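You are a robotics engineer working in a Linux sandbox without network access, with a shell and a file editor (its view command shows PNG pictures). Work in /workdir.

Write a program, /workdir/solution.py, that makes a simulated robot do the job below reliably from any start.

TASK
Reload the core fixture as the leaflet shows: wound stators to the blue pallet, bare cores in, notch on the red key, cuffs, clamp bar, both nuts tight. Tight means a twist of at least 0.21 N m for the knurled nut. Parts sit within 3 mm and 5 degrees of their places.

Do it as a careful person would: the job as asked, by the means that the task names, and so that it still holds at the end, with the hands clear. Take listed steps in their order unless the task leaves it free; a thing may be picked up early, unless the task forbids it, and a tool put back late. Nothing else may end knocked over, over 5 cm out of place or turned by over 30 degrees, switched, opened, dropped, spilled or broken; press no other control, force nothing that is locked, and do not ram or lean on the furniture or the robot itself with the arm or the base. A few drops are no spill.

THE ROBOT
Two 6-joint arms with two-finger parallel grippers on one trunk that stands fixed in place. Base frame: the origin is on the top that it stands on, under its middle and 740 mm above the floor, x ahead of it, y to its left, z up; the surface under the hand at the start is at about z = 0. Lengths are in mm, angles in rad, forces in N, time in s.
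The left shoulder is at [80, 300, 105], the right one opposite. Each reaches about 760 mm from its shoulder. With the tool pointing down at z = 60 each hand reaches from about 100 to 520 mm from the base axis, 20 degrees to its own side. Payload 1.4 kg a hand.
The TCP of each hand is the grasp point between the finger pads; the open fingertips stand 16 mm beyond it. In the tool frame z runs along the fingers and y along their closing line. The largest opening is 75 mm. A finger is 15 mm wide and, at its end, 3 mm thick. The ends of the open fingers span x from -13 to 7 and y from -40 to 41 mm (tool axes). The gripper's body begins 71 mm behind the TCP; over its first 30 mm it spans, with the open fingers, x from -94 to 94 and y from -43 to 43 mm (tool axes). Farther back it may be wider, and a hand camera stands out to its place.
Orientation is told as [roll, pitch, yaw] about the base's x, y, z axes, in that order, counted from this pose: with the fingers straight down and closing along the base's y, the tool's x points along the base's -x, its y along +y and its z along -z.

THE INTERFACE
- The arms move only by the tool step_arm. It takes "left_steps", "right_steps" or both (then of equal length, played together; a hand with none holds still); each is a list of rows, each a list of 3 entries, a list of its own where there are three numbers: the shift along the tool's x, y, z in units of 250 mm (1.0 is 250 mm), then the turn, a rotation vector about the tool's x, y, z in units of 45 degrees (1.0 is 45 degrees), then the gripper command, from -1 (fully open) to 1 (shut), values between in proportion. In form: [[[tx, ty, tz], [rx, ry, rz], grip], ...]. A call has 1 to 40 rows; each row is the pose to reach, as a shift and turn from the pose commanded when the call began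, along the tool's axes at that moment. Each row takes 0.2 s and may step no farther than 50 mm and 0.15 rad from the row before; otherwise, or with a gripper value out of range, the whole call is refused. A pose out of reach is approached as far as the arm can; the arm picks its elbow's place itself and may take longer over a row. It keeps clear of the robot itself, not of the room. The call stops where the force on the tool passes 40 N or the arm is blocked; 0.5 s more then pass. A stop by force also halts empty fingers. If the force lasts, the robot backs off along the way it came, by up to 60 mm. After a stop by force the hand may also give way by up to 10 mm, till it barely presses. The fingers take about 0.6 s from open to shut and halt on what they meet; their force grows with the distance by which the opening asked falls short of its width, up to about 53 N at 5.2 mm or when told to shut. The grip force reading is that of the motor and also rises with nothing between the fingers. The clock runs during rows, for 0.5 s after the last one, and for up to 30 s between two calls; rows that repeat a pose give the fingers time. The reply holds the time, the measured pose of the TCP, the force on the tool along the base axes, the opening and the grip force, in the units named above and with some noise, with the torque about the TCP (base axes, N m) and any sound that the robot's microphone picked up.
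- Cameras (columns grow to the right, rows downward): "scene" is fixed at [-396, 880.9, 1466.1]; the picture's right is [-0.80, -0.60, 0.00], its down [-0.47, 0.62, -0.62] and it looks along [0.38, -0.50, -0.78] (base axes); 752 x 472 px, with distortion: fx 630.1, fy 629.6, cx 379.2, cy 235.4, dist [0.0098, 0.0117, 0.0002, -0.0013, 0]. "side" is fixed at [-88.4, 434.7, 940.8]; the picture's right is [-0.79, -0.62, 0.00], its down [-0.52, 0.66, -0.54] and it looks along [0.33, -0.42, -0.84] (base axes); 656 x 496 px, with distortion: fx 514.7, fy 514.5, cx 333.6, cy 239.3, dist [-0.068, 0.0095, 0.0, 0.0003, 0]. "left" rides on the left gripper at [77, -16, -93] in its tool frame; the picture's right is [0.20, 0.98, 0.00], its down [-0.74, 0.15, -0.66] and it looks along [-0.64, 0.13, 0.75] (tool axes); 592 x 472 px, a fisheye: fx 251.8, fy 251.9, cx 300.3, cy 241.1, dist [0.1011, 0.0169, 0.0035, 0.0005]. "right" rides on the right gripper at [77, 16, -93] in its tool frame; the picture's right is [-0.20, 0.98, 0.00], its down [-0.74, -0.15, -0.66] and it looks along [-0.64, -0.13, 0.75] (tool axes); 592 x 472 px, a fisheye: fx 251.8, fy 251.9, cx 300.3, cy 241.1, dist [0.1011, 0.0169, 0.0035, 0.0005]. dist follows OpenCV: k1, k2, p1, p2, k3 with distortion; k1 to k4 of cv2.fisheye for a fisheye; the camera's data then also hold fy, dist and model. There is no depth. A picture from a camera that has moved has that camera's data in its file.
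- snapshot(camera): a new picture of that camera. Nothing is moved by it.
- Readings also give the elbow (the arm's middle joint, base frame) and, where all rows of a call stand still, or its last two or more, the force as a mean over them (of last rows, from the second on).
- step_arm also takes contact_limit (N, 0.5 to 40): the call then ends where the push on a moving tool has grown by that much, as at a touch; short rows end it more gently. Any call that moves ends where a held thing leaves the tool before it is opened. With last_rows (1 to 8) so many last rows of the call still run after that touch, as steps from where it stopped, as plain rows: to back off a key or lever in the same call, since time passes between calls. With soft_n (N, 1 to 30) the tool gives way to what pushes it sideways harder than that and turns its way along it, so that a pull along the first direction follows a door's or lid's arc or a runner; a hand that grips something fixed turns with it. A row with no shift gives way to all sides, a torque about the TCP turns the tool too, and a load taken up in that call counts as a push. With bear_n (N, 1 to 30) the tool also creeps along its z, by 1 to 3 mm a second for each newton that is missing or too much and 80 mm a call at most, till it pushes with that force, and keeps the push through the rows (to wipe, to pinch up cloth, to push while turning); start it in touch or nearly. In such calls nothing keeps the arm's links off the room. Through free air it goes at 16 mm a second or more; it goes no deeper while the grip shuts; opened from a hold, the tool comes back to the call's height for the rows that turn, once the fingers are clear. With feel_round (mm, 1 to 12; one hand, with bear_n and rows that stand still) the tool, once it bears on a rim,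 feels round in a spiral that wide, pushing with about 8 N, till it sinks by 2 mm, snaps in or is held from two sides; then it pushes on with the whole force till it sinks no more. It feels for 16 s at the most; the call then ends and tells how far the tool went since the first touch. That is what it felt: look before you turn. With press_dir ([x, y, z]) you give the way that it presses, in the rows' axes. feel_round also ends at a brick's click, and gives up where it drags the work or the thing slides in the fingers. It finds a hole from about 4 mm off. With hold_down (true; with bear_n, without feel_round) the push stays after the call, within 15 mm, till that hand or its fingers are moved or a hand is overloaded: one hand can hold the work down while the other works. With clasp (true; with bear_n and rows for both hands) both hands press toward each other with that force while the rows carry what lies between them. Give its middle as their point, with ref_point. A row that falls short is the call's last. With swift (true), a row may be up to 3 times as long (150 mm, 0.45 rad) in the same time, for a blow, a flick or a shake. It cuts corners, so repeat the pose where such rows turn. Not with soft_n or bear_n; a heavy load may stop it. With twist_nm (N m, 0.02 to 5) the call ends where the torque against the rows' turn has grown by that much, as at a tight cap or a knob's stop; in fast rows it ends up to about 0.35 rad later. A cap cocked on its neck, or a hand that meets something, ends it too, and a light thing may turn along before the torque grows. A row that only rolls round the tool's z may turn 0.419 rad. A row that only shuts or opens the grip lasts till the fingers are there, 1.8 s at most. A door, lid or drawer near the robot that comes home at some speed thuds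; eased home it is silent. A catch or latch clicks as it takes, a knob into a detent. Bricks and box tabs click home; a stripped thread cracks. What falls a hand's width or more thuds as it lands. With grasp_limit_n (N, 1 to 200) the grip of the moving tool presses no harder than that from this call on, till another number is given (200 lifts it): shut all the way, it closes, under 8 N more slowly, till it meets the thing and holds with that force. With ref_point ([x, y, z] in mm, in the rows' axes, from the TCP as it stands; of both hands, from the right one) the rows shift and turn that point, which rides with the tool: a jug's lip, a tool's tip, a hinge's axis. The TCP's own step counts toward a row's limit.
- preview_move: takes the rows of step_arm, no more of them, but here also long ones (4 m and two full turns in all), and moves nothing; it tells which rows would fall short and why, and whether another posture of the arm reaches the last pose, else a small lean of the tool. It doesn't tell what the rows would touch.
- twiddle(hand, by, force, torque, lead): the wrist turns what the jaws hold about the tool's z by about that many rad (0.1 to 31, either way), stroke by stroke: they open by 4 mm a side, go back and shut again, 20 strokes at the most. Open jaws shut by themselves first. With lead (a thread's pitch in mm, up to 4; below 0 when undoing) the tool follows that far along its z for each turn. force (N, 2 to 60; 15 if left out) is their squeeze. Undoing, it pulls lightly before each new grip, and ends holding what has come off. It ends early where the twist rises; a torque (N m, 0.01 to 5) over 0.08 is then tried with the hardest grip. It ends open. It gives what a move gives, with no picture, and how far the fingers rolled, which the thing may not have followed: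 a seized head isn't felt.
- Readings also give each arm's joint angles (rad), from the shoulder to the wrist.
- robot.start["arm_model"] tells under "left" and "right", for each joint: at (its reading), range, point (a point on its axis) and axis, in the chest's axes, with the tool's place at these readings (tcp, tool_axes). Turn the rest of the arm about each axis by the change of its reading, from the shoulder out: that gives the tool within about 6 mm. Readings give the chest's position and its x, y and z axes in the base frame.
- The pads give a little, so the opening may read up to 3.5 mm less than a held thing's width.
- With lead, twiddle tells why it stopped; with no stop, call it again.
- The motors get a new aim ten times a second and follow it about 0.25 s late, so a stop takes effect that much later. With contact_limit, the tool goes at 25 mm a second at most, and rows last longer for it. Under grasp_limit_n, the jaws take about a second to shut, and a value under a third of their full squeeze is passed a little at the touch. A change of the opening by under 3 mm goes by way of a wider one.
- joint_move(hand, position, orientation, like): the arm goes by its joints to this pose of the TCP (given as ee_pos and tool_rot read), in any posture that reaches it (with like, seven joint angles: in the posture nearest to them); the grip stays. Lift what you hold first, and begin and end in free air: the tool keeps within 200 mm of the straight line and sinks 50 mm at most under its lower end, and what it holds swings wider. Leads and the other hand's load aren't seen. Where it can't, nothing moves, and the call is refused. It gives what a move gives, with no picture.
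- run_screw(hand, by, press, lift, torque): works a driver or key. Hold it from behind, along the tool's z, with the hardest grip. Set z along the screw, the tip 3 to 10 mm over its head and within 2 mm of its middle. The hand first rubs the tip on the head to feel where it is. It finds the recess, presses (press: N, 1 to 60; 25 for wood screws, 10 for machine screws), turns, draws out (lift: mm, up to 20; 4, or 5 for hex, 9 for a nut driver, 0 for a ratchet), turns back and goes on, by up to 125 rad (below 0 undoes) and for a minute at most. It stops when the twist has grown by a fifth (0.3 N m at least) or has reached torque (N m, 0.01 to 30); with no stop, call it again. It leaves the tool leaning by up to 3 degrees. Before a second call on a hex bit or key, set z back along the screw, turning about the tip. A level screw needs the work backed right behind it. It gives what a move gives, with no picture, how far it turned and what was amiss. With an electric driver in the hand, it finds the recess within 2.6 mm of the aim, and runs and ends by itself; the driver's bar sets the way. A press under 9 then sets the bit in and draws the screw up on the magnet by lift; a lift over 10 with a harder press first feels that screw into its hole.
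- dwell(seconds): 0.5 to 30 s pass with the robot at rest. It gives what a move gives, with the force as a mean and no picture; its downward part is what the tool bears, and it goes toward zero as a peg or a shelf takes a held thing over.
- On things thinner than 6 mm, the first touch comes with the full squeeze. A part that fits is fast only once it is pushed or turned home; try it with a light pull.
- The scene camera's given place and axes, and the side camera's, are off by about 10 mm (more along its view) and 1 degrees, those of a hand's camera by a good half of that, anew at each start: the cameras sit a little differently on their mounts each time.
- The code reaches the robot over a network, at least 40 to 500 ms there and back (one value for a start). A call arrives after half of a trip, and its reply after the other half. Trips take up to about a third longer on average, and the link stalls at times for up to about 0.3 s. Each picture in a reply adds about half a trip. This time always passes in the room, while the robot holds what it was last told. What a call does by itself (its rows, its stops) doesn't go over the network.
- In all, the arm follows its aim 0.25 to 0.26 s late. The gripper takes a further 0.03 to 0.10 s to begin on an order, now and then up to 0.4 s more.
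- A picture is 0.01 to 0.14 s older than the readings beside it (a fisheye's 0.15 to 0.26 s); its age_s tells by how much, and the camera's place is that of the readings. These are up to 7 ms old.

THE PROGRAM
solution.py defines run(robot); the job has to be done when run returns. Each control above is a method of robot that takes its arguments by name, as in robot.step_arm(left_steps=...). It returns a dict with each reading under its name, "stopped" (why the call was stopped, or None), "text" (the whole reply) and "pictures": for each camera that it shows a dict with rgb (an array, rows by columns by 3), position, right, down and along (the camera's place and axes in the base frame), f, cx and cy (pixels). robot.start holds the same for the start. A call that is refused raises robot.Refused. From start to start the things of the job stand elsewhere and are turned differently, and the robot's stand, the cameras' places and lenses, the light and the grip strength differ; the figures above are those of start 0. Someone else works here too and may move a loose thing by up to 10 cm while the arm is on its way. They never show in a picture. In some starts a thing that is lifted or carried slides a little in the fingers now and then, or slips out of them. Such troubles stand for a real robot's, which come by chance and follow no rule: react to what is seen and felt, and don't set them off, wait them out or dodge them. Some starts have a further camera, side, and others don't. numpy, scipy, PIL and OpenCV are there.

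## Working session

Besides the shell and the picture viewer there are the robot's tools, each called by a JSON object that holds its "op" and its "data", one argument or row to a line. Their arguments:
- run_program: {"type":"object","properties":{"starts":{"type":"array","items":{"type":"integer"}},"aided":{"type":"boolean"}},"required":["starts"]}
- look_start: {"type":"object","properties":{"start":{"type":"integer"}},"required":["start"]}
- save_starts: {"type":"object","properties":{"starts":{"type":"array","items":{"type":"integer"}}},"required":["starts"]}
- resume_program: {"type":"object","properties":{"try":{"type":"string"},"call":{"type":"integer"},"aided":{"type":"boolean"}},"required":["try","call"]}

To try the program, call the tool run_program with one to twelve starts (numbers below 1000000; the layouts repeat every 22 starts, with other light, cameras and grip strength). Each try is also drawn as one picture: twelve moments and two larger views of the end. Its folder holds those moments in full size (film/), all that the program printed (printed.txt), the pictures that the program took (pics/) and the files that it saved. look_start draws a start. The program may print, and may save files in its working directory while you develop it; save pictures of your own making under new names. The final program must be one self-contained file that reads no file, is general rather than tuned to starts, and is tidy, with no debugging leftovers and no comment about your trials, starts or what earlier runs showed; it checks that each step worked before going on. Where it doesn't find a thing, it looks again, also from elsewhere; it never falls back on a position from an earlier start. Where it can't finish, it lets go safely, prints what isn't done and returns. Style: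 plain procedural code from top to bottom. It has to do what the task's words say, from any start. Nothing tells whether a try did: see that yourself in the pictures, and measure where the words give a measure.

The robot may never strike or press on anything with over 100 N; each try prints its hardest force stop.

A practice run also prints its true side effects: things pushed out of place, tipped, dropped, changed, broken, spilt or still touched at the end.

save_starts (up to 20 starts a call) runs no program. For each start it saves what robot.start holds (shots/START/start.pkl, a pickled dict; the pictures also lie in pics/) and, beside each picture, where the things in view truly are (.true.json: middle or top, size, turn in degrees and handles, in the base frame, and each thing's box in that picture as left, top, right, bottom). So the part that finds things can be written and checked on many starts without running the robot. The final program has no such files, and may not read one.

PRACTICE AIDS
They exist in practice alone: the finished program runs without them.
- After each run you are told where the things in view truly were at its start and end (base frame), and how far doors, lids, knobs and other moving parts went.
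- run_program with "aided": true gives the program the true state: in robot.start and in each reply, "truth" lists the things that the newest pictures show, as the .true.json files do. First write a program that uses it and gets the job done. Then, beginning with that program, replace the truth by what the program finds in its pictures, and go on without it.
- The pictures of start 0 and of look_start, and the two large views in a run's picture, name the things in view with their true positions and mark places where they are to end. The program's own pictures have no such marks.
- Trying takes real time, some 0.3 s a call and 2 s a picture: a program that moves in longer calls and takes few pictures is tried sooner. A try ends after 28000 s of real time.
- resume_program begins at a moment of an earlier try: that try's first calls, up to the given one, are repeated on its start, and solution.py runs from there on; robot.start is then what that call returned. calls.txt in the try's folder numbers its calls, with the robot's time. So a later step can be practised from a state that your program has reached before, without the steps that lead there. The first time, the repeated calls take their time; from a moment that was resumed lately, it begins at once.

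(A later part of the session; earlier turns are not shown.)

```bash
cd /workdir; cat src/e_parts.py
```

```text
# ---------------------------------------------------------------- finding the parts

WANTED = {"stator": 4, "core": 4, "cuff": 4, "bar": 1, "nut": 2}
CELL = 2.0
BENCH = np.dstack(np.meshgrid(np.arange(-30, 690, CELL), np.arange(-780, 780, CELL), [0.0], indexing="ij"))
NO_SOLIDS = np.zeros((0, 17))


def outline(shape, spacing, side=0.12):
    """A round part's edges for an eye on its x side. The side is its radius over the eye's distance."""
    across_x, across_y = side, np.sqrt(1 - side**2)
    return np.vstack([circle(r, z, spacing=spacing) for r, z in shape["rings"]]
                     + [path([(r * across_x, sign * r * across_y, z) for z in ends], spacing)
                        for r, *ends in shape["walls"] for sign in (1, -1)])


def prepare_shapes():
    """For each round part: coloured patches, and how much of them and of its edges shows from each side."""
    for shape in SHAPES.values():
        if "rings" not in shape:
            continue
        rows = [np.zeros((0, 6))]
        for _, _, z, _, _, half, outer, inner in shape["solids"][shape["painted"]]:
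            width = (outer - inner) / 2
            for r, height, outward, upward in ((outer, z, 2 * half, 0), (inner, z, -2 * half, 0),
                                               *[(inner + k * width, z + sign * half, 0, sign * width)
                                                 for k in (0.5, 1.5) for sign in (1, -1)]):
                ring = circle(r, height, spacing=10)
                normal = outward * cross(ring[:, 3:], UP) + upward * UP
                rows.append(np.hstack([ring[:, :3], normal * 2 * np.pi * r / len(ring)]))
        shape["patches"], shape["probes"] = np.vstack(rows), outline(shape, 8)
        solids = placed_solids((np.zeros(3), np.eye(3)), shape["solids"])
        shape["patch_share"], shape["probe_share"] = [], []
        for angle in np.linspace(0, np.pi, 37):
            sight = np.array([np.sin(angle), 0, np.cos(angle)])
            shape["patch_share"].append(np.maximum(shape["patches"][:, 3:] @ sight, 0)
                                        * ~hidden(shape["patches"][:, :3], 220 * sight, solids))
            shape["probe_share"].append(norm(cross(shape["probes"][:, 3:], sight))
                                        * ~hidden(shape["probes"][:, :3], 220 * sight, solids))


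def facing(poses, eye):
    """Round parts turned about their axes till their x faces the eye, and the angle of sight's index."""
    axis, sight = poses[1][..., 2], unit(eye - poses[0] + 1e-3)
    lift = np.clip((axis * sight).sum(-1), -1, 1)
    x = unit(sight - lift[..., None] * axis)
    return (poses[0], np.stack([x, cross(axis, x), axis], -1)), np.rint(np.arccos(lift) * 36 / np.pi).astype(int)


def colour_share(kind, view, poses):
    """The areas of a round part that show its colour in a view, and that should."""
    shape = SHAPES[kind]
    turned, index = facing(poses, view["pose"][0])
    spots = pixels(view, carry(turned, shape["patches"][:, :3]))
    area = np.array(shape["patch_share"])[index] * sample(view["clear"], spots)
    return (area * sample(view[shape["colour"]], spots)).sum(-1) / 255, area.sum(-1)


def part_merit(kind, views, poses):
    shape, merit = SHAPES[kind], 0
    for view in views:
        if "rings" not in shape:
            merit += edge_merit(view, poses, shape["probes"]).sum(1)
            continue
        turned, index = facing(poses, view["pose"][0])
        merit += (edge_merit(view, turned, shape["probes"]) * np.array(shape["probe_share"])[index]).sum(1)
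        if shape["colour"]:
            coloured, whole = colour_share(kind, view, poses)
            merit += (coloured - 0.4 * whole) / 25
    return merit


def fit_part(kind, pose, views, solids=NO_SOLIDS, spread=(3, 3, 3, 0.08, 0.08, 0.08)):
    """Fits a part's edges to the views. Gives its pose and the share of its edges that were found."""
    shape, step, prior = SHAPES[kind], np.zeros(6), np.diag(1 / np.array(spread, float)**2)
    for reach in (2.5, 2, 1.5, 1, 1):
        now, info, pull, seen, hits = nudge(pose, step), prior, -prior @ step, 0, 0
        cover = np.vstack([solids, placed_solids(now, shape["solids"])])
        for view in views:
            eye = view["pose"][0]
            if "rings" in shape:
                side = shape["walls"][0][0] / max(norm(cross(eye - now[0], now[1][:, 2])), 40)
                points, tangents = placed_edges(facing(now, eye)[0], outline(shape, 2.0, side))
            else:
                points, tangents = placed_edges(now, shape["edges"])
            shown = ~hidden(points, eye, cover)
            weight, push, count, good = match_edges(view, points[shown], tangents[shown], now[0], reach)
            info, pull, seen, hits = info + weight, pull + push, seen + count, hits + good
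        step = step + np.linalg.solve(info, pull)
    return nudge(pose, step), hits / max(seen, 40)


def sight_of(view, centre, radius, solids):
    """How well a view shows a ball: the share of it in clear sight, less from afar."""
    points = centre + circle(radius, 0, spacing=99)[:, :3] * np.tile([[1], [0.4]], (6, 1))
    shown = (sample(view["clear"], pixels(view, points)) > 0) & ~hidden(points, view["pose"][0], solids)
    return shown.mean()**2 * min(1, 250 / norm(view["pose"][0] - centre))**2


def votes(views, colour, level):
    """A map of the bench: how much the views agree on a colour, or else on a core's twelve slots."""
    offsets = np.arange(-13, 14) * CELL
    ring = np.hypot(*np.meshgrid(offsets, offsets))
    slots = np.exp(12j * np.arctan2(*np.meshgrid(offsets, offsets))) * ramp(-abs(ring - 20.5), -4.5, -2.5)
    total, weights, points = 0, 0.02, (BENCH + level * UP).astype(np.float32)
    for view in views:
        local = (points - view["pose"][0].astype(np.float32)) @ view["pose"][1].astype(np.float32)
        spots, distance = project(view, local), norm(local)
        weight = sample(view["clear"], spots) * (300 * (view["pose"][0][2] - level) / distance**2)**2
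        if colour:
            value = sample(view[colour], spots) / 255
        else:
            grey = np.log(sample(view["rgb"][..., 1], spots) + 8)
            value = np.hypot(*[cv2.filter2D(grey, -1, part) for part in (slots.real, slots.imag)]) / 25
        total, weights = total + weight * value, weights + weight
    return (total / weights).astype(np.float32)


def peaks(values, count, gap, least):
    """The bench points with the highest values, at least a gap apart."""
    values, found = values.copy(), []
    while len(found) < count and values.max() > least:
        row, col = np.unravel_index(values.argmax(), values.shape)
        found.append(BENCH[row, col])
        cv2.circle(values, (int(col), int(row)), int(gap / CELL), 0, -1)
    return found


def scatter(centre, shifts, tilt, count):
    """Random poses round a point, tilted by up to some angle and turned any way."""
    random = np.random.default_rng(0)
    rot = turn(2, random.uniform(0, 2 * np.pi, count)) @ turn(1, tilt * random.uniform(0, 1, count))
    return centre + random.normal(size=(count, 3)) * shifts, rot


def best_views(views, centre, radius, solids):
    sights = np.array([sight_of(view, centre + 10 * UP, radius, solids) for view in views])
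    return [views[k] for k in np.argsort(-sights)[:4] if sights[k] > max(0.1, 0.25 * sights.max())]


def quality(kind, pose, views, edges):
    """From 0 to 1: how well a fitted part agrees with the views, in its edges and in its colour."""
    if "rings" not in SHAPES[kind] or not SHAPES[kind]["colour"]:
        return edges
    coloured, whole = np.sum([colour_share(kind, view, pose) for view in views], 0)
    return edges * min(1, coloured / (0.65 * whole + 1e-9))


def with_notch(pose, views):
    """A core's pose turned so that its x points at the red tooth, and how clearly that shows."""
    angles, radii = np.radians(np.arange(0, 360, 2.5)), np.array([18.5, 20, 21.5, 23])
    points = carry(pose, np.stack([np.outer(np.cos(angles), radii), np.outer(np.sin(angles), radii),
                                   np.full((len(angles), len(radii)), 12.5)], -1).reshape(-1, 3))
    wave, redness = 0, 0
    for view in views:
        spots = pixels(view, points).reshape(len(angles), -1, 2)
        level, clear = np.log(sample(view["rgb"], spots) + 8).mean(1), sample(view["clear"], spots).min(1)
        red = level[:, 0] - level[:, 1:].mean(1)
        redness += clear * (red - np.median(red))
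        wave += (clear * (level[:, 0] - level[:, 0].mean()) * np.exp(12j * angles)).sum()
    teeth = (np.angle(wave) + 2 * np.pi * np.arange(12)) / 12
    marks = np.interp(teeth, angles, redness, period=2 * np.pi) / len(views)
    return (pose[0], pose[1] @ turn(2, teeth[marks.argmax()])), marks.max() - np.sort(marks)[-2]


def search_part(kind, centre, views, solids, tilt, shifts=(4, 4, 5)):
    """The pose of a round part near a point, and how well it fits. Standing level is preferred."""
    shape = SHAPES[kind]
    views = best_views(views, centre, shape["solids"][0][6], solids)
    if not views:
        return None, 0

    def merit(poses):
        return part_merit(kind, views, poses) - len(views) * np.maximum(shape["rest"] - 2 - poses[0][:, 2], 0)

    pose, _ = evolve(merit, scatter(centre, shifts, tilt, 1000), np.diag([2.5, 2.5, 3, 0.15, 0.15, 0.15]), 8, 200)
    pose, edges = fit_part(kind, pose, views, solids)
    score = quality(kind, pose, views, edges)
    if tilt_of(pose) < 0.4 and pose[0][2] < shape["rest"] + 9:
        level = np.r_[pose[0][:2], shape["rest"] + 1]
        level, _ = evolve(merit, scatter(level, (3, 3, 1), 0, 200), np.diag([1, 1, 0.3, 0, 0, 0]), 3, 60)
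        level, edges = fit_part(kind, level, views, solids, (3, 3, 1, 1e-4, 1e-4, 1e-4))
        if quality(kind, level, views, edges) > score - 0.06:
            pose, score = level, max(score, quality(kind, level, views, edges))
    if kind == "core":
        pose, _ = with_notch(pose, views)
    return pose, score


def track_part(kind, pose, views, solids, spread):
    """The pose of a part near where it is thought to be, and how well it fits."""
    spread = np.array(spread, float)

    def merit(poses):
        off = np.hstack([poses[0] - pose[0], to_vector(poses[1] @ pose[1].T)]) / spread
        return part_merit(kind, views, poses) - 0.4 * (off * off).sum(1)

    steps = np.random.default_rng(0).normal(size=(600, 6)) * spread
    found, _ = evolve(merit, nudge(pose, steps), np.diag(spread / 2), 6, 150)
    found, edges = fit_part(kind, found, views, solids, spread)
    if kind == "core":
        found, _ = with_notch(found, views)
    elif kind != "bar":
        found = found[0], found[1] @ turn(2, heading_of(compose(invert(found), pose)))
    return found, quality(kind, found, views, edges)


def search_flat(kind, centre, views, shifts, heading, lean=0.0):
    """The pose of a flat-standing thing near a point, by its edges. The heading is a range of angles."""
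    random = np.random.default_rng(0)
    poses = (centre + random.normal(size=(1500, 3)) * [*shifts, 0],
             turn(2, random.uniform(*heading, 1500)) @ turn(1, lean))
    return evolve(lambda poses: part_merit(kind, views, poses), poses, np.diag([3, 3, 0, 0, 0, 0.025]), 6, 150)


def blob(values):
    """The middle and the heading of the long axis of the biggest patch on a map of the bench."""
    _, labels, stats, _ = cv2.connectedComponentsWithStats((values > 0.5).astype(np.uint8))
    if len(stats) < 2 or stats[1:, 4].max() * CELL**2 < 3000:
        return None, 0
    points = BENCH[labels == 1 + stats[1:, 4].argmax()]
    axis = np.linalg.eigh(np.cov(points[:, :2].T))[1][:, 1]
    return points.mean(0), np.arctan2(axis[1], axis[0])


# ---------------------------------------------------------------- what is where

world = {}


def solids_of(kind, pose):
    return placed_solids(pose, SHAPES[kind]["solids"])


def seat_pose(seat):
    kind, number = seat
    return compose(stand_pose(SHAPES[kind]["stand"]), (SHAPES[kind]["seats"][number], np.eye(3)))


def all_solids(without=None):
    """Everything that stands on the bench, but for one part and what is in a hand."""
    parts = [part for part in world["parts"] if part is not without and not part["hand"]]
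    return np.vstack([world["fixed"]] + [solids_of(name, stand_pose(name)) for name in belief["stands"]]
                     + [solids_of(part["kind"], part["pose"]) for part in parts])


def distances(points, solids, reach=1e9):
    """For sets of points: how near each set comes to each solid. Solids beyond the reach are left out."""
    points = points.astype(np.float32)
    flat = points.reshape(-1, 3)
    low, high = flat.min(0), flat.max(0)
    for solid in solids.astype(np.float32):
        axes = solid[8:].reshape(3, 3)
        extent = abs(axes) @ (solid[3:6] + solid[6] * np.array([1, 1, 0])) + reach
        if (solid[:3] - extent < high).all() and (solid[:3] + extent > low).all():
            x, y, z = abs(axes.T @ (flat - solid[:3]).T) - solid[3:6, None]
            side = np.hypot(np.maximum(x, 0), np.maximum(y, 0)) + np.minimum(np.maximum(x, y), 0)
            side = np.maximum(side - solid[6], solid[7] - side) if solid[7] else side - solid[6]
            gap = np.hypot(np.maximum(side, 0), np.maximum(z, 0)) + np.minimum(np.maximum(side, z), 0)
            yield gap.reshape(points.shape[:-1])


def nearest(points, solids, reach=150):
    least = np.full(points.shape[:-1], reach, np.float32)
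    for gaps in distances(points, solids, reach):
        np.minimum(least, gaps, out=least)
    return least


def discover(kind, views):
    """Adds the parts of a kind that the views show and that aren't known yet."""
    shape, known = SHAPES[kind], [part for part in world["parts"] if part["kind"] == kind]
    missing = WANTED[kind] - len(known)
    if missing <= 0:
        return
    values, solids = votes(views, shape["colour"], shape["level"]), all_solids()
    if kind == "bar":
        centre, heading = blob(values)
        if centre is not None and (views := best_views(views, centre, 60, solids)):
            pose, _ = search_flat(kind, centre, views, (8, 8), heading - np.pi / 2 + np.array([-0.08, 0.08]))
            pose, score = fit_part(kind, pose, views, solids, (3, 3, 1, 0.01, 0.01, 0.03))
            world["parts"] += [dict(kind=kind, pose=pose, score=score, seat=None, hand=None)] * int(score > 0.4)
        return
    radius = shape["solids"][0][6]
    if shape["colour"]:
        taken = np.vstack([world["fixed"]] + [solids_of(part["kind"], part["pose"]) for part in world["parts"]
                                              if SHAPES[part["kind"]]["colour"] == shape["colour"]])
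        values[values > 0.05] *= nearest(BENCH[values > 0.05] + 5 * UP, taken) > 5
        values = cv2.GaussianBlur(values, (0, 0), 0.6 * radius / CELL)
    found = []
    for centre in peaks(values, len(known) + missing + 2, 1.6 * radius, 0.14 if shape["colour"] else 0.4):
        centre = centre + (shape["rest"] + 4) * UP
        if all(norm(centre - part["pose"][0]) > 1.3 * radius for part in known):
            found.append(search_part(kind, centre, views, solids, {"stator": 1.6, "core": 0.1}.get(kind, 0.7)))
    for pose, score in sorted(found, key=lambda item: -item[1]):
        if score > 0.36 and len(known) < WANTED[kind] and all(norm(pose[0] - p["pose"][0]) > 1.3 * radius for p in known):
            known.append(dict(kind=kind, pose=pose, score=score, seat=None, hand=None))
            world["parts"].append(known[-1])


def find_pallet(views):
    centre, _ = blob(votes(views, "blue", 8))
    if centre is None or not (views := best_views(views, centre, 50, NO_SOLIDS)):
        return False
    pose, _ = search_flat("pallet", centre, views, (4, 4), (-np.pi / 4, np.pi / 4))
    index = STAND_INDEX["pallet"] + np.arange(3)
    belief["mean"][index] = *pose[0][:2], heading_of(pose)
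    belief["cov"][index, index] = np.array([3, 3, 0.03])**2
    belief["stands"].append("pallet")
    return fit_part("pallet", pose, views)[1] > 0.35


def find_leaflet(views):
    """The leaflet's board as an obstacle, if one stands beyond the fixture."""
    centre = stand_pose("fixture")[0] + [280, 50, 5]
    views = best_views(views, centre - [60, 0, 0], 110, NO_SOLIDS)
    poses = [search_flat("leaflet", centre + [0, shift, 0], views, (30, 50), (-0.2, 0.2), 0.528) for shift in (-80, 80)]
    pose, merit = max(poses, key=lambda item: item[1])
    return solids_of("leaflet", pose) if merit > 12 else NO_SOLIDS


def map_clutter(views):
    """How far each point of the bench is from anything unknown that shows edges in every view."""
    least = np.full(BENCH.shape[:2], 1e4, np.float32)
    for view in views:
        spots = pixels(view, BENCH + 10 * UP)
        energy = sample(cv2.dilate(norm(view["flow"].astype(np.float32)), np.ones((5, 5))), spots)
        near = (sample(view["clear"], spots) > 0) & (norm(BENCH - view["pose"][0]) < 520)
        least[near] = np.minimum(least, energy)[near]
    busy = least > 170
    busy[busy] = nearest(BENCH[busy] + 8 * UP, all_solids()) > 12
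    world["room"] = cv2.distanceTransform((~busy).astype(np.uint8), cv2.DIST_L2, 5) * CELL


def room_at(points):
    return sample(world["room"], ((points - BENCH[0, 0]) / CELL)[..., 1::-1])


def map_bench(views):
    """Calibrates the arms and finds the stands, the obstacles and the parts."""
    if not calibrate(views):
        return False
    world["parts"], world["fixed"] = [], placed_solids((np.zeros(3), np.eye(3)), ROBOT_SOLIDS)
    for hand in HANDS:
        own = [view for view in views if view["hand"] == hand]
        world[hand] = np.median([np.median(chroma(view["rgb"])[view["clear"] > 0][::9], 0) for view in own], 0)
    for view in views:
        aim_view(view)
        add_colours(view, world[view["hand"]])
    if not find_pallet(views):
        return False
    belief["cov"] *= 2
    for view in views:
        localise(view, search=0)
    dots = [sum(sample(view["red"], pixels(view, carry(stand_pose("fixture"), NESTS + [x, 0, 38]))).sum()
                for view in views) for x in (32.5, -32.5)]
    belief["mean"][STAND_INDEX["fixture"] + 2] += np.pi * (dots[1] > dots[0])
    world["fixed"] = np.vstack([world["fixed"], find_leaflet(views)])
    for kind in WANTED:
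        discover(kind, views)
    map_clutter(views)
    return True
```

```bash
cd /workdir; cat src/f_motion.py src/g_plan.py
```

```text
# ---------------------------------------------------------------- moving the arms

FRICTION = np.array([0.004, 0.016, 0.014, 0.010, 0.012, 0.011])
STIFFNESS = np.array([80, 80, 80, 10, 10, 10]) * 1000.0
TUCKED = np.array([0.0, -0.1, 1.65, 1.3, np.pi / 2, 0.0])
PARKED = TUCKED - [0.8, 0, 0, 0, 0, 0]
arms = {}


def note_readings(reply):
    for hand in HANDS:
        rot = Rotation.from_euler("xyz", reply[hand + "_tool_rot"]).as_matrix() @ TOOL_DOWN
        arms[hand].update(joints=inverse(hand, (np.array(reply[hand + "_ee_pos"]), rot)),
                          width=reply[hand + "_gripper_width"])


def reset_arms(robot):
    """An arm's aim is its commanded joint angles, its way how each joint moved last, from -1 to 1."""
    for hand in HANDS:
        arms[hand] = dict(way=np.zeros(6), opening=75, part=None, hold=None, adrift=True)
    note_readings(robot.start)
    for arm in arms.values():
        arm["aim"] = arm["joints"]


def true_joints(hand):
    return arms[hand]["joints"] + joint_error(hand, arms[hand]["way"])


def tool_pose(hand):
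    return forward(hand, true_joints(hand))[0]


def jacobian(hand, q, point):
    """How a point on the tool shifts, and the tool turns, as each joint turns."""
    _, points, axes = forward(hand, q)
    return np.vstack([cross(axes, point - points).T, axes.T])


def sag(hand, q):
    """What the joints have to be told beyond their place to bear the held part."""
    part = arms[hand]["part"]
    return jacobian(hand, q, forward(hand, q)[0][0])[2] * SHAPES[part["kind"]]["weight"] / STIFFNESS if part else 0 * q


def command(robot, hand, aims, pace=30, **options):
    """Plays joint aims in rows no longer than the pace. Gives the reply, or None if the arm was stopped."""
    arm, rows = arms[hand], []
    for start, end in zip([arm["aim"]] + aims, aims):
        (places, rots), _, _ = forward(hand, np.linspace(start, end, 9))
        swing = norm(to_vector(rots[1:] @ np.swapaxes(rots[:-1], 1, 2))).max()
        rows += list(np.linspace(start, end, 2 + int(8 * max(norm(np.diff(places, axis=0)).max() / pace, swing / 0.14)))[1:])
    rows.append(rows[-1])
    for chunk in np.array_split(rows, 1 + len(rows) // 40):
        shifts, rots = compose(invert(forward(hand, arm["aim"])[0]), forward(hand, chunk)[0])
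        steps = [[shift.tolist(), spin.tolist(), float(1 - arm["opening"] / 37.5)]
                 for shift, spin in zip(shifts / 250, to_vector(rots) / (np.pi / 4))]
        reply = robot.step_arm(**{hand + "_steps": steps}, **options)
        note_readings(reply)
        arm["aim"] = chunk[-1]
        if reply["stopped"] or "out of reach" in reply["text"]:
            arm.update(aim=arm["joints"] + sag(hand, arm["joints"]), adrift=True)
            return None
    return reply


def aims_for(hand, route):
    """Joint aims that make up for the joints' errors, their friction and the load along a route."""
    arm, aims = arms[hand], []
    for start, end in zip([true_joints(hand)] + route, route):
        arm["way"] = np.clip(arm["way"] + (end - start) / 0.004, -1, 1)
        aims.append(end - joint_error(hand, arm["way"]) + FRICTION * arm["way"] + sag(hand, end))
    return aims


def follow(robot, hand, route, pace=30, **options):
    return command(robot, hand, aims_for(hand, route), pace, **options)


def wrist_step(hand, hold, goal):
    """The turns of the shoulder and the wrist that bring a held thing to a goal's place and heading."""
    now = compose(tool_pose(hand), hold)
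    error = np.r_[goal[0] - now[0], 100 * to_vector(goal[1] @ now[1].T)[2]]
    gains = jacobian(hand, true_joints(hand), now[0])[[0, 1, 2, 5]] * [0, 1, 0, 1, 1, 1] * [[1], [1], [1], [100]]
    return np.linalg.solve(gains.T @ gains + 100 * np.eye(6), gains.T @ error)


def jog_aim(hand, step, extra=0.0):
    """An aim that turns some joints by a step and leaves the others to their friction."""
    arm = arms[hand]
    arm["way"] = np.clip(arm["way"] + step / 0.004, -1, 1)
    return arm["joints"] + step + np.sign(step) * (FRICTION + extra) + sag(hand, arm["joints"])


def steer(robot, hand, hold, goal, least):
    """Corrects what is left after a move. The light joints do it, each if it is off by more than its least."""
    extra = np.zeros(6)
    for _ in range(5):
        step, before = wrist_step(hand, hold, goal), arms[hand]["joints"]
        step[abs(step) < least] = 0
        if not step.any():
            return True
        if not command(robot, hand, [jog_aim(hand, step, extra - 0.002)]):
            return False
        extra = (extra + 0.002) * (abs(arms[hand]["joints"] - before) < 0.3 * abs(step))
    return True


def set_opening(robot, hand, opening):
    arms[hand]["opening"] = opening
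    command(robot, hand, [arms[hand]["aim"]] * 3)
    return arms[hand]["width"]


def regain_aim(robot, hand):
    """After a stop the commanded pose is known only roughly. This sets it anew, in free air."""
    arm = arms[hand]
    position, rot = forward(hand, arm["aim"])[0]
    try:
        note_readings(robot.joint_move(hand=hand, position=position.tolist(),
                                       orientation=Rotation.from_matrix(rot @ TOOL_DOWN).as_euler("xyz").tolist()))
        arm["adrift"] = False
    except robot.Refused:
        pass


def lifted(hand, q, height):
    """Joint angles with the tool higher, and leaning outward as far as the arm needs for that."""
    (position, rot), _, axes = forward(hand, q)
    leans, upward = np.arange(0, 0.9, 0.02)[:, None], unit(UP - rot[2, 1] * rot[:, 1])
    options = np.vstack([inverse(hand, (position + height * upward, from_vector(-leans * axes[1]) @ rot)), q])
    return options[np.argmax(np.minimum(joint_room(options), min(0.06, joint_room(q))))]


def gripper_points(hand, width):
    """Points on the fingers, the gripper's body, the camera and the wrist, in the tool frame."""
    finger = []
    for z in (16, 9, 0, -13, -26, -39, -52):
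        back = z - 19
        finger += [(x, np.interp(z, (-52, -13, 16), (24, 7, 2)), z) for x in np.linspace(back, 8, 2 - back // 14)]
        finger.append((back, 0, z))
    body = [(x, y, z) for x, z in ((-94, -58), (-62, -58), (-26, -66), (8, -66), (-94, -101)) for y in (-43, 0, 43)]
    camera = [(x, y - 16 * SIDE[hand], z) for x, z in ((40, -95), (65, -82), (88, -82), (108, -100), (108, -125))
              for y in (-20, 0, 20)]
    wrist = [circle(42, z, WRIST[0], spacing=99)[::2, :3] for z in (-130, -180, -240)]
    return np.vstack([finger_points(np.array(finger), sign, width) for sign in (1, -1)] + [body, camera] + wrist)


def hull_points(kind):
    """Points on the outside of a part."""
    return np.vstack([(circle(outer, z + sign * half, spacing=16) if outer else rectangle(x, y, z + sign * half, 16))[:, :3]
                      for _, _, z, x, y, half, outer, _ in SHAPES[kind]["solids"] for sign in (1, -1)])


def crowding(hand, route, points, solids):
    """A cost for how near the points on the tool come to things, and the joints to their limits."""
    steps = np.vstack([np.linspace(a, b, 2 + int(abs(b - a) @ [12, 12, 10, 7, 5, 4]))[1:] for a, b in zip(route, route[1:])])
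    places = carry(forward(hand, steps)[0], points)
    gaps = np.minimum(nearest(places, solids, 30), places[..., 2] - 25 * (room_at(places) < 15)).min(1)
    return (np.maximum(24 - gaps, 0)**2).sum() / 20 + len(steps) / 5


def travel(robot, hand, goal, opening=None):
    """Takes the arm to these joint angles over whatever is in between."""
    arm, start = arms[hand], true_joints(hand)
    if arm["adrift"]:
        regain_aim(robot, hand)
    arm["opening"] = arm["opening"] if opening is None else opening
    points, solids = gripper_points(hand, max(arm["width"], arm["opening"])), all_solids()
    if arm["part"]:
        points = np.vstack([points, carry(arm["hold"], hull_points(arm["part"]["kind"]))])
    routes = [[start, goal]]
    for height, tuck in ((30, 0), (60, 0), (95, 0), (40, 0.35), (80, 0.35), (40, 0.7), (80, 0.7), (60, 1)):
        first, last = lifted(hand, start, height), lifted(hand, goal, height)
        inner = [q + tuck * (TUCKED - q) * [0, 1, 1, 1, 1, 0] for q in (first, last)]
        routes.append([start, first, *inner[:2 * bool(tuck)], last, goal])
    return follow(robot, hand, min(routes, key=lambda route: crowding(hand, route, points, solids))[1:])


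def park(robot, hand):
    if abs(true_joints(hand)[:4] - PARKED[:4]).max() > 0.15:
        travel(robot, hand, PARKED)


def take_view(robot, hand):
    arm = arms[hand]
    view = make_view(robot.snapshot(camera=hand)["pictures"][hand])
    view.update(hand=hand, joints=arm["joints"], way=arm["way"], width=arm["width"])
    return view


def look(robot, hand):
    """A new view from a hand's camera, which also keeps the arm's calibration true."""
    arm, view = arms[hand], take_view(robot, hand)
    mask_gripper(view, mount_pose(hand))
    add_colours(view, world[hand])
    held = solids_of(arm["part"]["kind"], compose(tool_pose(hand), arm["hold"])) if arm["part"] else NO_SOLIDS
    view["hits"] = localise(view, np.vstack([held] + [solids_of(part["kind"], part["pose"])
                                                      for part in world["parts"] if not part["hand"]]))
    for part in world["parts"]:
        if part["seat"]:
            part["pose"] = seat_pose(part["seat"])
    return view


# The survey's tool poses for the right arm: bearing and distance from its foot, height, roll, sideways lean.
SURVEY = [(-0.5, 270, 200, -1.9, 0.4), (0.0, 350, 230, -1.9, 0.4), (0.55, 300, 210, -1.9, 0.4), (1.0, 270, 200, -1.9, 0.4),
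          (1.1, 250, 200, 1.9, -0.4), (0.5, 330, 230, 1.9, -0.4), (-0.15, 370, 230, 1.9, -0.4), (-0.7, 330, 230, 1.9, -0.4)]


def survey(robot):
    """Views of the whole bench from high up, by one arm after the other."""
    views = []
    for hand in HANDS:
        arms[hand]["opening"] = 75
        follow(robot, hand, [lifted(hand, true_joints(hand), 70)])
        regain_aim(robot, hand)
        follow(robot, hand, [PARKED])
    for hand in HANDS:
        mirror = -SIDE[hand]
        for bearing, distance, height, roll, lean in SURVEY:
            swing = turn(2, mirror * bearing)
            pose = (swing @ [distance, 0, height] + [60, -300 * mirror, 0],
                    swing @ turn(1, -0.3) @ turn(0, mirror * lean) @ turn(2, mirror * roll) @ TOOL_DOWN)
            follow(robot, hand, [inverse(hand, pose)], 40)
            views.append(take_view(robot, hand))
        follow(robot, hand, [PARKED], 40)
    return views


# ---------------------------------------------------------------- planning

PAD = np.array([0.0, 0.0, 10.0])
YAWS = np.arange(36) * np.pi / 18
PITCHES = np.arange(-12, 13) * 0.1
HANDOVER_COST = 14
COST_LIMIT = 70


def grasps(kind):
    """The tool's poses in a part's frame, by yaw about the part's axis and pitch about the closing line."""
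    rot = turn(2, YAWS)[:, None] @ turn(1, PITCHES) @ TOOL_DOWN
    return SHAPES[kind]["grip"] * UP - rot @ PAD, rot


def closeness(places, solids, margins=0.0):
    """A cost that grows steeply as sets of points come near solids, the bench or unknown clutter."""
    gaps = [(gap - margins).min(-1) for gap in distances(places, solids, 25)]
    clutter = (ramp(-room_at(places), -14, -4) * ramp(-places[..., 2], -50, -25)).max(-1)
    return np.exp(np.minimum(4 - np.array(gaps + [99 + clutter]), 30) / 2.5).sum(0) + 4 * clutter


def grasp_costs(hand, kind, pose, solids):
    """How hard it is to have the open gripper round a part at this pose, for each grasp."""
    tools, points = compose(pose, grasps(kind)), gripper_points(hand, SHAPES[kind]["opening"])
    margins, room = 7 * ramp(-points[:, 2], 0, 60), joint_room(inverse(hand, tools))
    floor = (carry(tools, points)[..., 2] - margins).min(-1)
    costs, usable = np.full(room.shape, np.inf), (room > 0.05) & (floor > 0)
    if usable.any():
        costs[usable] = closeness(carry((tools[0][usable], tools[1][usable]), points), solids, margins)
    return costs + np.exp(np.minimum(4 - floor, 30) / 2.5) + 3 * ramp(-room, -0.3, -0.05)**2 + 4 * (1 + tools[1][..., 2, 2])


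def turned(costs):
    """Grasp costs for each turn of the part about the vertical."""
    return costs[(np.arange(36)[:, None] + np.arange(36)) % 36]


def seat_costs(hand, seat, part):
    """Grasp costs at a seat, for each turn of the part that fits it."""
    kind, pose = seat[0], seat_pose(seat)
    loose = [carry(other["pose"], hull_points(other["kind"])) for other in world["parts"]
             if not other["seat"] and other is not part]
    blocked = loose and nearest(np.vstack(loose), solids_of(kind, pose), 10).min() < 0
    costs = turned(grasp_costs(hand, kind, pose, all_solids(part))) + 6 * PITCHES**2 + 99 * bool(blocked)
    costs[np.arange(36) % (36 // SHAPES[kind]["alike"]) > 0] = np.inf
    costs[..., (abs(PITCHES) > 0.01) & (kind == "nut")] = np.inf
    return costs


def free_spots(part, target):
    """Roomy points of the bench, the ones on the way from the part to the target first."""
    points, found = BENCH[65:250:5, 140:640:5].reshape(-1, 3), []
    room = np.minimum(nearest(points + 8 * UP, all_solids(part)), room_at(points))
    merit = np.minimum(room, 95) - 0.08 * (norm(points - part["pose"][0]) + norm(points - target))
    merit[room < SHAPES[part["kind"]]["width"] / 2 + 16] = -np.inf
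    while len(found) < 12 and merit.max() > -np.inf:
        found.append(points[merit.argmax()])
        merit[norm(points - found[-1]) < 65] = -np.inf
    return found


def resting(kind, pose):
    """A pose moved up or down till the part just stands on the bench."""
    return pose[0] - carry(pose, hull_points(kind))[:, 2].min() * UP, pose[1]


def make_plan(part, hand, yaw, pitch, goal, seat, cost):
    position, rot = grasps(part["kind"])
    return dict(part=part, hand=hand, hold=invert((position[yaw, pitch], rot[yaw, pitch])), goal=goal, seat=seat, cost=cost)


def direct_plan(part, picks, seat, places):
    """The best way to take a part straight to a seat."""
    costs = np.array([picks[hand] + places[hand] for hand in HANDS])
    side, spin, yaw, pitch = np.unravel_index(costs.argmin(), costs.shape)
    goal = compose(seat_pose(seat), (np.zeros(3), turn(2, YAWS[spin])))
    return make_plan(part, HANDS[side], yaw, pitch, goal, seat, costs.min())


def indirect_plan(part, picks, target, onward):
    """The best way to stand a part on a free spot, given the grasp costs for its way on from there."""
    kind, solids, best = part["kind"], all_solids(part), dict(cost=np.inf)
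    leans = PITCHES[:, None] - PITCHES
    lean_costs = np.where(abs(leans) < 0.45, 40 * leans**2, np.inf)
    for spot in free_spots(part, target):
        pose = spot + SHAPES[kind]["rest"] * UP, np.eye(3)
        there = {hand: turned(grasp_costs(hand, kind, pose, solids)) for hand in HANDS}
        later = closeness(carry((pose[0], turn(2, YAWS)), hull_points(kind)), solids, 5) + HANDOVER_COST
        if onward:
            later = later + np.min([(there[hand] + onward[hand]).min((1, 2)) for hand in HANDS], 0)
        for hand in HANDS:
            costs = (picks[hand][:, :, None] + lean_costs) + (there[hand] + later[:, None, None])[:, :, None]
            if costs.min() < best["cost"]:
                spin, yaw, pitch, final = np.unravel_index(costs.argmin(), costs.shape)
                rot = turn(2, YAWS[spin] + YAWS[yaw]) @ turn(1, PITCHES[final] - PITCHES[pitch]) @ turn(2, -YAWS[yaw])
                best = make_plan(part, hand, yaw, pitch, resting(kind, (spot, rot)), None, costs.min())
    return best


def pick_costs(part, settled=None):
    """Grasp costs for a part where it lies. A settled hand would rather stay as it is turned."""
    kind, solids = part["kind"], all_solids(part)
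    swept = closeness(carry(part["pose"], hull_points(kind))[None] + 25 * UP, solids, -6)[0]
    costs = {hand: grasp_costs(hand, kind, part["pose"], solids) + min(swept, 30) for hand in HANDS}
    if settled:
        likeness = (compose(part["pose"], grasps(kind))[1] * tool_pose(settled)[1]).sum((-1, -2))
        costs[settled] = costs[settled] - 5 * ramp(likeness, 2.5, 3)
    return costs


def free_seats(kind):
    taken = [part["seat"] for part in world["parts"]]
    return [(kind, number) for number in range(WANTED[kind]) if (kind, number) not in taken]


def plan_part(part, seats, settled=None):
    """The best next move for a part on its way to one of the seats."""
    picks = pick_costs(part, settled)
    places = [{hand: seat_costs(hand, seat, part) for hand in HANDS} for seat in seats]
    best = min((direct_plan(part, picks, *pair) for pair in zip(seats, places)), key=lambda plan: plan["cost"])
    if best["cost"] > HANDOVER_COST + 8 + min(costs.min() for costs in picks.values()):
        onward = {hand: np.min([place[hand] for place in places], (0, 1)) for hand in HANDS}
        best = min(best, indirect_plan(part, picks, seat_pose(seats[0])[0], onward), key=lambda plan: plan["cost"])
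    return best


def choose_move(kind):
    """Pairs the loose parts of a kind with the free seats, and gives the pair that is easiest now."""
    parts, seats = [part for part in world["parts"] if part["kind"] == kind and not part["seat"]], free_seats(kind)
    costs = np.zeros((len(parts), len(seats)))
    for row, part in enumerate(parts):
        picks = pick_costs(part)
        least = min(min(pick.min() for pick in picks.values()), COST_LIMIT)
        for column, seat in enumerate(seats):
            places = {hand: seat_costs(hand, seat, part) for hand in HANDS}
            detour = least + HANDOVER_COST + 8 + min(min(place.min() for place in places.values()), COST_LIMIT)
            costs[row, column] = min(direct_plan(part, picks, seat, places)["cost"], detour) + 10 * part.get("misses", 0)
    row, column = min(zip(*linear_sum_assignment(costs)), key=lambda pair: costs[pair])
    return parts[row], seats[column]
```

```bash
cd /workdir; cat src/h_task.py; cat w/devsol.py w/wrap.py w/build.py
```

```text
# ---------------------------------------------------------------- picking and placing

HOVER = 50
GRIP_LEAST = np.array([9, 0.008, 9, 0.008, 0.012, 0.06])
SEAT_LEAST = np.array([9, 9, 9, 0.0025, 0.0035, 0.006])


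def forget(part):
    world["parts"] = [other for other in world["parts"] if other is not part]


def joints_for(hand, pose, hold):
    return inverse(hand, compose(pose, invert(hold)))


def find_again(part, view):
    """Updates a part's pose from a close view. False if the part isn't there."""
    kind, solids = part["kind"], all_solids(part)
    spread = (4, 4, 2, 0.015, 0.015, 0.04) if kind == "bar" else (4, 4, 3, 0.1, 0.1, 0.1)
    pose, score = track_part(kind, part["pose"], [view], solids, spread)
    if score < 0.6 and kind != "bar":
        wider = search_part(kind, part["pose"][0], [view], solids, 1.6 if kind == "stator" else 0.7, (8, 8, 6))
        pose, score = wider if wider[1] > score + 0.05 else (pose, score)
    part.update(pose=pose if score > 0.35 else part["pose"], score=score)
    return score > 0.35


def approach(robot, part, seat):
    """Brings a hand over a part and looks at it from there. Gives the plan for it, or None."""
    settled = None
    for _ in range(4):
        plan = plan_part(part, [seat], settled)
        if plan["cost"] > COST_LIMIT:
            return None
        hand = plan["hand"]
        hover = lifted(hand, joints_for(hand, part["pose"], plan["hold"]), HOVER)
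        if hand == settled and abs(hover - true_joints(hand)) @ [350, 350, 300, 100, 70, 50] < 50:
            return plan
        park(robot, HANDS[1 - HANDS.index(hand)])
        travel(robot, hand, hover, SHAPES[part["kind"]]["opening"])
        if not find_again(part, look(robot, hand)):
            forget(part)
            return None
        settled = hand
    return None


def rise(robot, hand, height=HOVER):
    q = true_joints(hand)
    return follow(robot, hand, [lifted(hand, q, share * height) for share in (0.3, 0.6, 1)], 12)


def holding(hand):
    return abs(arms[hand]["width"] + 1.5 - SHAPES[arms[hand]["part"]["kind"]]["width"]) < 5


def let_go(robot, hand):
    """Opens the fingers and lifts them clear."""
    arm, part = arms[hand], arms[hand]["part"]
    part.update(hand=None, pose=compose(tool_pose(hand), arm["hold"]))
    arm["part"] = None
    set_opening(robot, hand, SHAPES[part["kind"]]["opening"])
    rise(robot, hand)


def pick(robot, plan):
    """Grips a part from the hover and lifts it. False if it isn't in the hand then."""
    hand, part, hold = plan["hand"], plan["part"], plan["hold"]
    q = joints_for(hand, part["pose"], hold)
    follow(robot, hand, [lifted(hand, q, HOVER - 8)])
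    if not (follow(robot, hand, [lifted(hand, q, height) for height in (28, 14, 0)], 10)
            and steer(robot, hand, hold, part["pose"], GRIP_LEAST)):
        rise(robot, hand)
        return False
    set_opening(robot, hand, 0)
    part["hand"] = hand
    arms[hand].update(part=part, hold=hold)
    if not (holding(hand) and rise(robot, hand, 40) and holding(hand)):
        let_go(robot, hand)
        return False
    return True


def measure_hold(robot, hand):
    """Looks at the held part and at what is under it. Updates how it sits in the hand; False if not seen."""
    arm, view = arms[hand], look(robot, hand)
    kind, inside = arm["part"]["kind"], dict(view, pose=mount_pose(hand), clear=view["lit"])
    hold, score = track_part(kind, arm["hold"], [inside], NO_SOLIDS, (3, 1.5, 3, 0.03, 0.08, 0.05))
    arm["part"]["score"] = score
    if score > 0.3:
        arm["hold"] = hold
    return score > 0.3


def place(robot, plan):
    """Carries the held part to its goal and sets it down there."""
    hand, seat, arm = plan["hand"], plan["seat"], arms[plan["hand"]]
    part, entry = plan["part"], SHAPES[plan["part"]["kind"]]["entry"] if seat else 0
    spin = compose(invert(seat_pose(seat)), plan["goal"]) if seat else None

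    def goal(height=0):
        pose = compose(seat_pose(seat), spin) if seat else plan["goal"]
        return pose[0] + height * UP, pose[1]

    def joints(height):
        return lifted(hand, joints_for(hand, goal(), arm["hold"]), height)

    travel(robot, hand, joints(entry + 32))
    measure_hold(robot, hand)
    follow(robot, hand, [joints(entry + 18), joints(entry + 6)], 8)
    if seat:
        measure_hold(robot, hand)
        steer(robot, hand, arm["hold"], goal(entry), SEAT_LEAST)
        step = wrist_step(hand, arm["hold"], goal(entry - 2)) * [0, 1, 0, 0, 0, 0]
        command(robot, hand, [jog_aim(hand, step)], 4)
    follow(robot, hand, [joints(-3)], 4)
    if part["kind"] == "nut" and seat:
        return
    let_go(robot, hand)
    part["pose"] = goal() if seat else (np.r_[goal()[0][:2], SHAPES[part["kind"]]["rest"]], goal()[1] if tilt_of(goal()) < 0.01 else np.eye(3))
    if seat and find_again(part, look(robot, hand)):
        part["seat"] = seat


def fill_seats(robot, kind):
    for _ in range(3 * WANTED[kind] + 2):
        if not free_seats(kind):
            return True
        if not any(part["kind"] == kind and not part["seat"] for part in world["parts"]):
            return False
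        part, seat = choose_move(kind)
        plan = approach(robot, part, seat)
        if plan and pick(robot, plan):
            place(robot, plan)
            if kind == "nut" and plan["seat"]:
                return False
        else:
            part["misses"] = part.get("misses", 0) + 1
    return not free_seats(kind)


def run(robot):
    prepare_shapes()
    reset_belief()
    reset_arms(robot)
    if not map_bench(survey(robot)):
        print("Not done: the fixture or the pallet was not found.")
        return
    for kind in WANTED:
        if not fill_seats(robot, kind):
            print("Not done:", kind)
import os, sys, shutil
os.environ['OPENBLAS_NUM_THREADS']='1'
sys.path.insert(0,'/workdir/w')
import sol, wrap
def run(robot):
    shutil.copy('/workdir/w/sol.py','sol_used.txt')
    wrap.guarded(robot,sol,sol.run)
"""dev wrapper: logs calls, views and states of sol.py"""
import pickle, time, traceback, copy, numpy as np, cv2
np.set_printoptions(precision=1,suppress=True,linewidth=200)
cv2.setNumThreads(1)
class Log:
    def __init__(s,robot,sol,n0=0):
        s.robot,s.sol,s.n=robot,sol,n0; s.start=robot.start; s.Refused=robot.Refused; s.f=open('log.pk','wb'); s.t=open('trace.txt','w'); s.t0=time.time(); s.depth=0
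    def put(s,*a): pickle.dump(a,s.f); s.f.flush()
    def say(s,*a): print('[%d]'%s.n,*a,file=s.t,flush=True)
    def __getattr__(s,name):
        def call(**k):
            try: r=getattr(s.robot,name)(**k)
            except s.Refused as e: s.say('REFUSED',name,e); s.put('refused',s.n,name,k,str(e)); raise
            s.n+=1; d={a:b for a,b in r.items() if a not in('pictures','truth')}
            if name=='snapshot': d['pictures']={c:dict(p,rgb=np.array(p['rgb'])) for c,p in r['pictures'].items()}
            s.put('call',s.n,name,k,d)
            if r.get('stopped'): s.say('STOPPED',name,r['stopped'])
            extra=[l for l in r['text'].split('\n') if l and not l.startswith(('left','right','clock','chest')) and name!='snapshot']
            if extra: s.say(name,' | '.join(extra)[:400])
            return r
        return call
def instrument(L):
    S=L.sol
    def state(room=False): return dict(belief=S.belief,arms=S.arms,world={k:v for k,v in S.world.items() if room or k!='room'})
    def hook(name,after=None,before=None):
        f=getattr(S,name)
        def g(*a,**k):
            b=before(*a,**k) if before else None
            r=f(*a,**k)
            if after: after(r,b,*a,**k)
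            return r
        setattr(S,name,g)
    def P(p): return '%s t%.0f y%.0f'%(p[0],np.degrees(S.tilt_of(p)),np.degrees(S.heading_of(p)))
    def rel(hand):
        a=S.arms[hand]; g=L.plan; now=S.compose(S.tool_pose(hand),a['hold']); goal=g['goal']
        if g['seat']: goal=(S.seat_pose(g['seat'])[0],goal[1])
        return '%s r%s'%(now[0]-goal[0],np.degrees(S.to_vector(now[1]@goal[1].T)))
    def a_cmd(r,b,robot,hand,aims,*a,**k):
        arm=S.arms[hand]; L.put('cmd',L.n,hand,b,aims,arm['joints'],arm['way'],arm['part'] and arm['part']['kind'],r is not None)
        if arm['part'] and getattr(L,'placing',0) and r: L.say('   move',rel(hand),'F',np.array(r.get(hand+'_mean force',r[hand+'_contact_force'])),'w%.1f'%arm['width'])
    hook('command',a_cmd,lambda robot,hand,*a,**k:(S.arms[hand]['aim'],S.arms[hand]['joints']))
    def a_look(v,b,robot,hand): L.view=v; L.put('look',L.n,hand,{k:v[k] for k in('hand','joints','way','width','pose','tool','fit')},state())
    hook('look',a_look)
    def a_map(r,b,views):
        L.put('map',L.n,[{k:v[k] for k in('hand','joints','way','width')} for v in views],state(True))
        L.say('map',r,'%.0fs'%(time.time()-L.t0),'; '.join('%s%s%.2f'%(p['kind'],p['pose'][0].round(),p['score']) for p in S.world.get('parts',[])))
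    hook('map_bench',a_map)
    hook('choose_move',None,lambda kind:L.put('state',L.n,kind,state()))
    def a_plan(r,b,part,*a,**k): L.plan=r; L.say('plan',part['kind'],P(part['pose']),r.get('hand'),'c%.0f'%r['cost'],'seat',r.get('seat'),'th%.1f'%np.arccos(-r['hold'][1][2,2].clip(-1,1)) if 'hold' in r else '','' if r.get('seat',1) else P(r['goal']))
    hook('plan_part',a_plan)
    def a_find(r,b,part,view,*a,**k):
        L.put('fit',L.n,part['kind'],part['pose'],part['score'],False); L.say(' find',r,'s%.2f'%part['score'],'d',part['pose'][0]-b[0],'r',np.degrees(S.to_vector(part['pose'][1]@b[1].T)),'t%.0f'%np.degrees(S.tilt_of(part['pose'])),'loc%s'%np.round(view['fit']))
    hook('find_again',a_find,lambda part,*a,**k:part['pose'])
    def a_hold(r,b,robot,hand,*a,**k):
        arm=S.arms[hand]; h=arm['hold']; n=L.plan['hold']; L.put('fit',L.n,arm['part']['kind'],h,arm['part']['score'],True)
        L.say(' hold',r,'s%.2f'%arm['part']['score'],'d',h[0]-n[0],'r',np.degrees(S.to_vector(h[1]@n[1].T)),'loc%s'%np.round(L.view['fit']),'now',rel(hand))
    hook('measure_hold',a_hold)
    def b_open(robot,hand,o):
        if o==0:
            g=L.plan; now=S.compose(S.invert(S.tool_pose(hand)),g['part']['pose']); L.say(' shut at',now[0]-g['hold'][0])
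    hook('set_opening',lambda r,b,robot,hand,o:L.say(' width %.1f'%r) if o==0 else 0,b_open)
    hook('pick',lambda r,b,*a:0 if r else L.say('PICK FAILED'))
    def pl(v): L.placing=v
    hook('place',lambda *a:pl(0),lambda *a:pl(1))
def records(run):
    f=open(f'/workdir/runs/{run}/log.pk','rb')
    while True:
        try: yield pickle.load(f)
        except EOFError: return
def restore(S,run,n):
    room=None
    for r in records(run):
        if r[0]=='map': room=r[3]['world']['room']
        if r[0] in('state','look') and r[1]==n: st=r[-1]
    S.prepare_shapes(); S.belief.update(st['belief']); S.arms.update(st['arms']); S.world.update(st['world'])
    if room is not None: S.world['room']=room
def guarded(robot,sol,work,n0=0):
    L=Log(robot,sol,n0); instrument(L)
    try: work(L)
    except Exception: L.say(traceback.format_exc()); print('EXC',traceback.format_exc()[-300:])
    L.put('state',L.n,'end',dict(belief=sol.belief,arms=sol.arms,world={k:v for k,v in sol.world.items() if k!='room'})); L.say('end %.0fs real %.0fs cpu'%(time.time()-L.t0,time.process_time()))
import glob,sys
src=''.join(open(f).read() for f in sorted(glob.glob('/workdir/src/[a-z]_*.py')))
open('/workdir/w/sol.py','w').write(src.rstrip()+'\n')
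```

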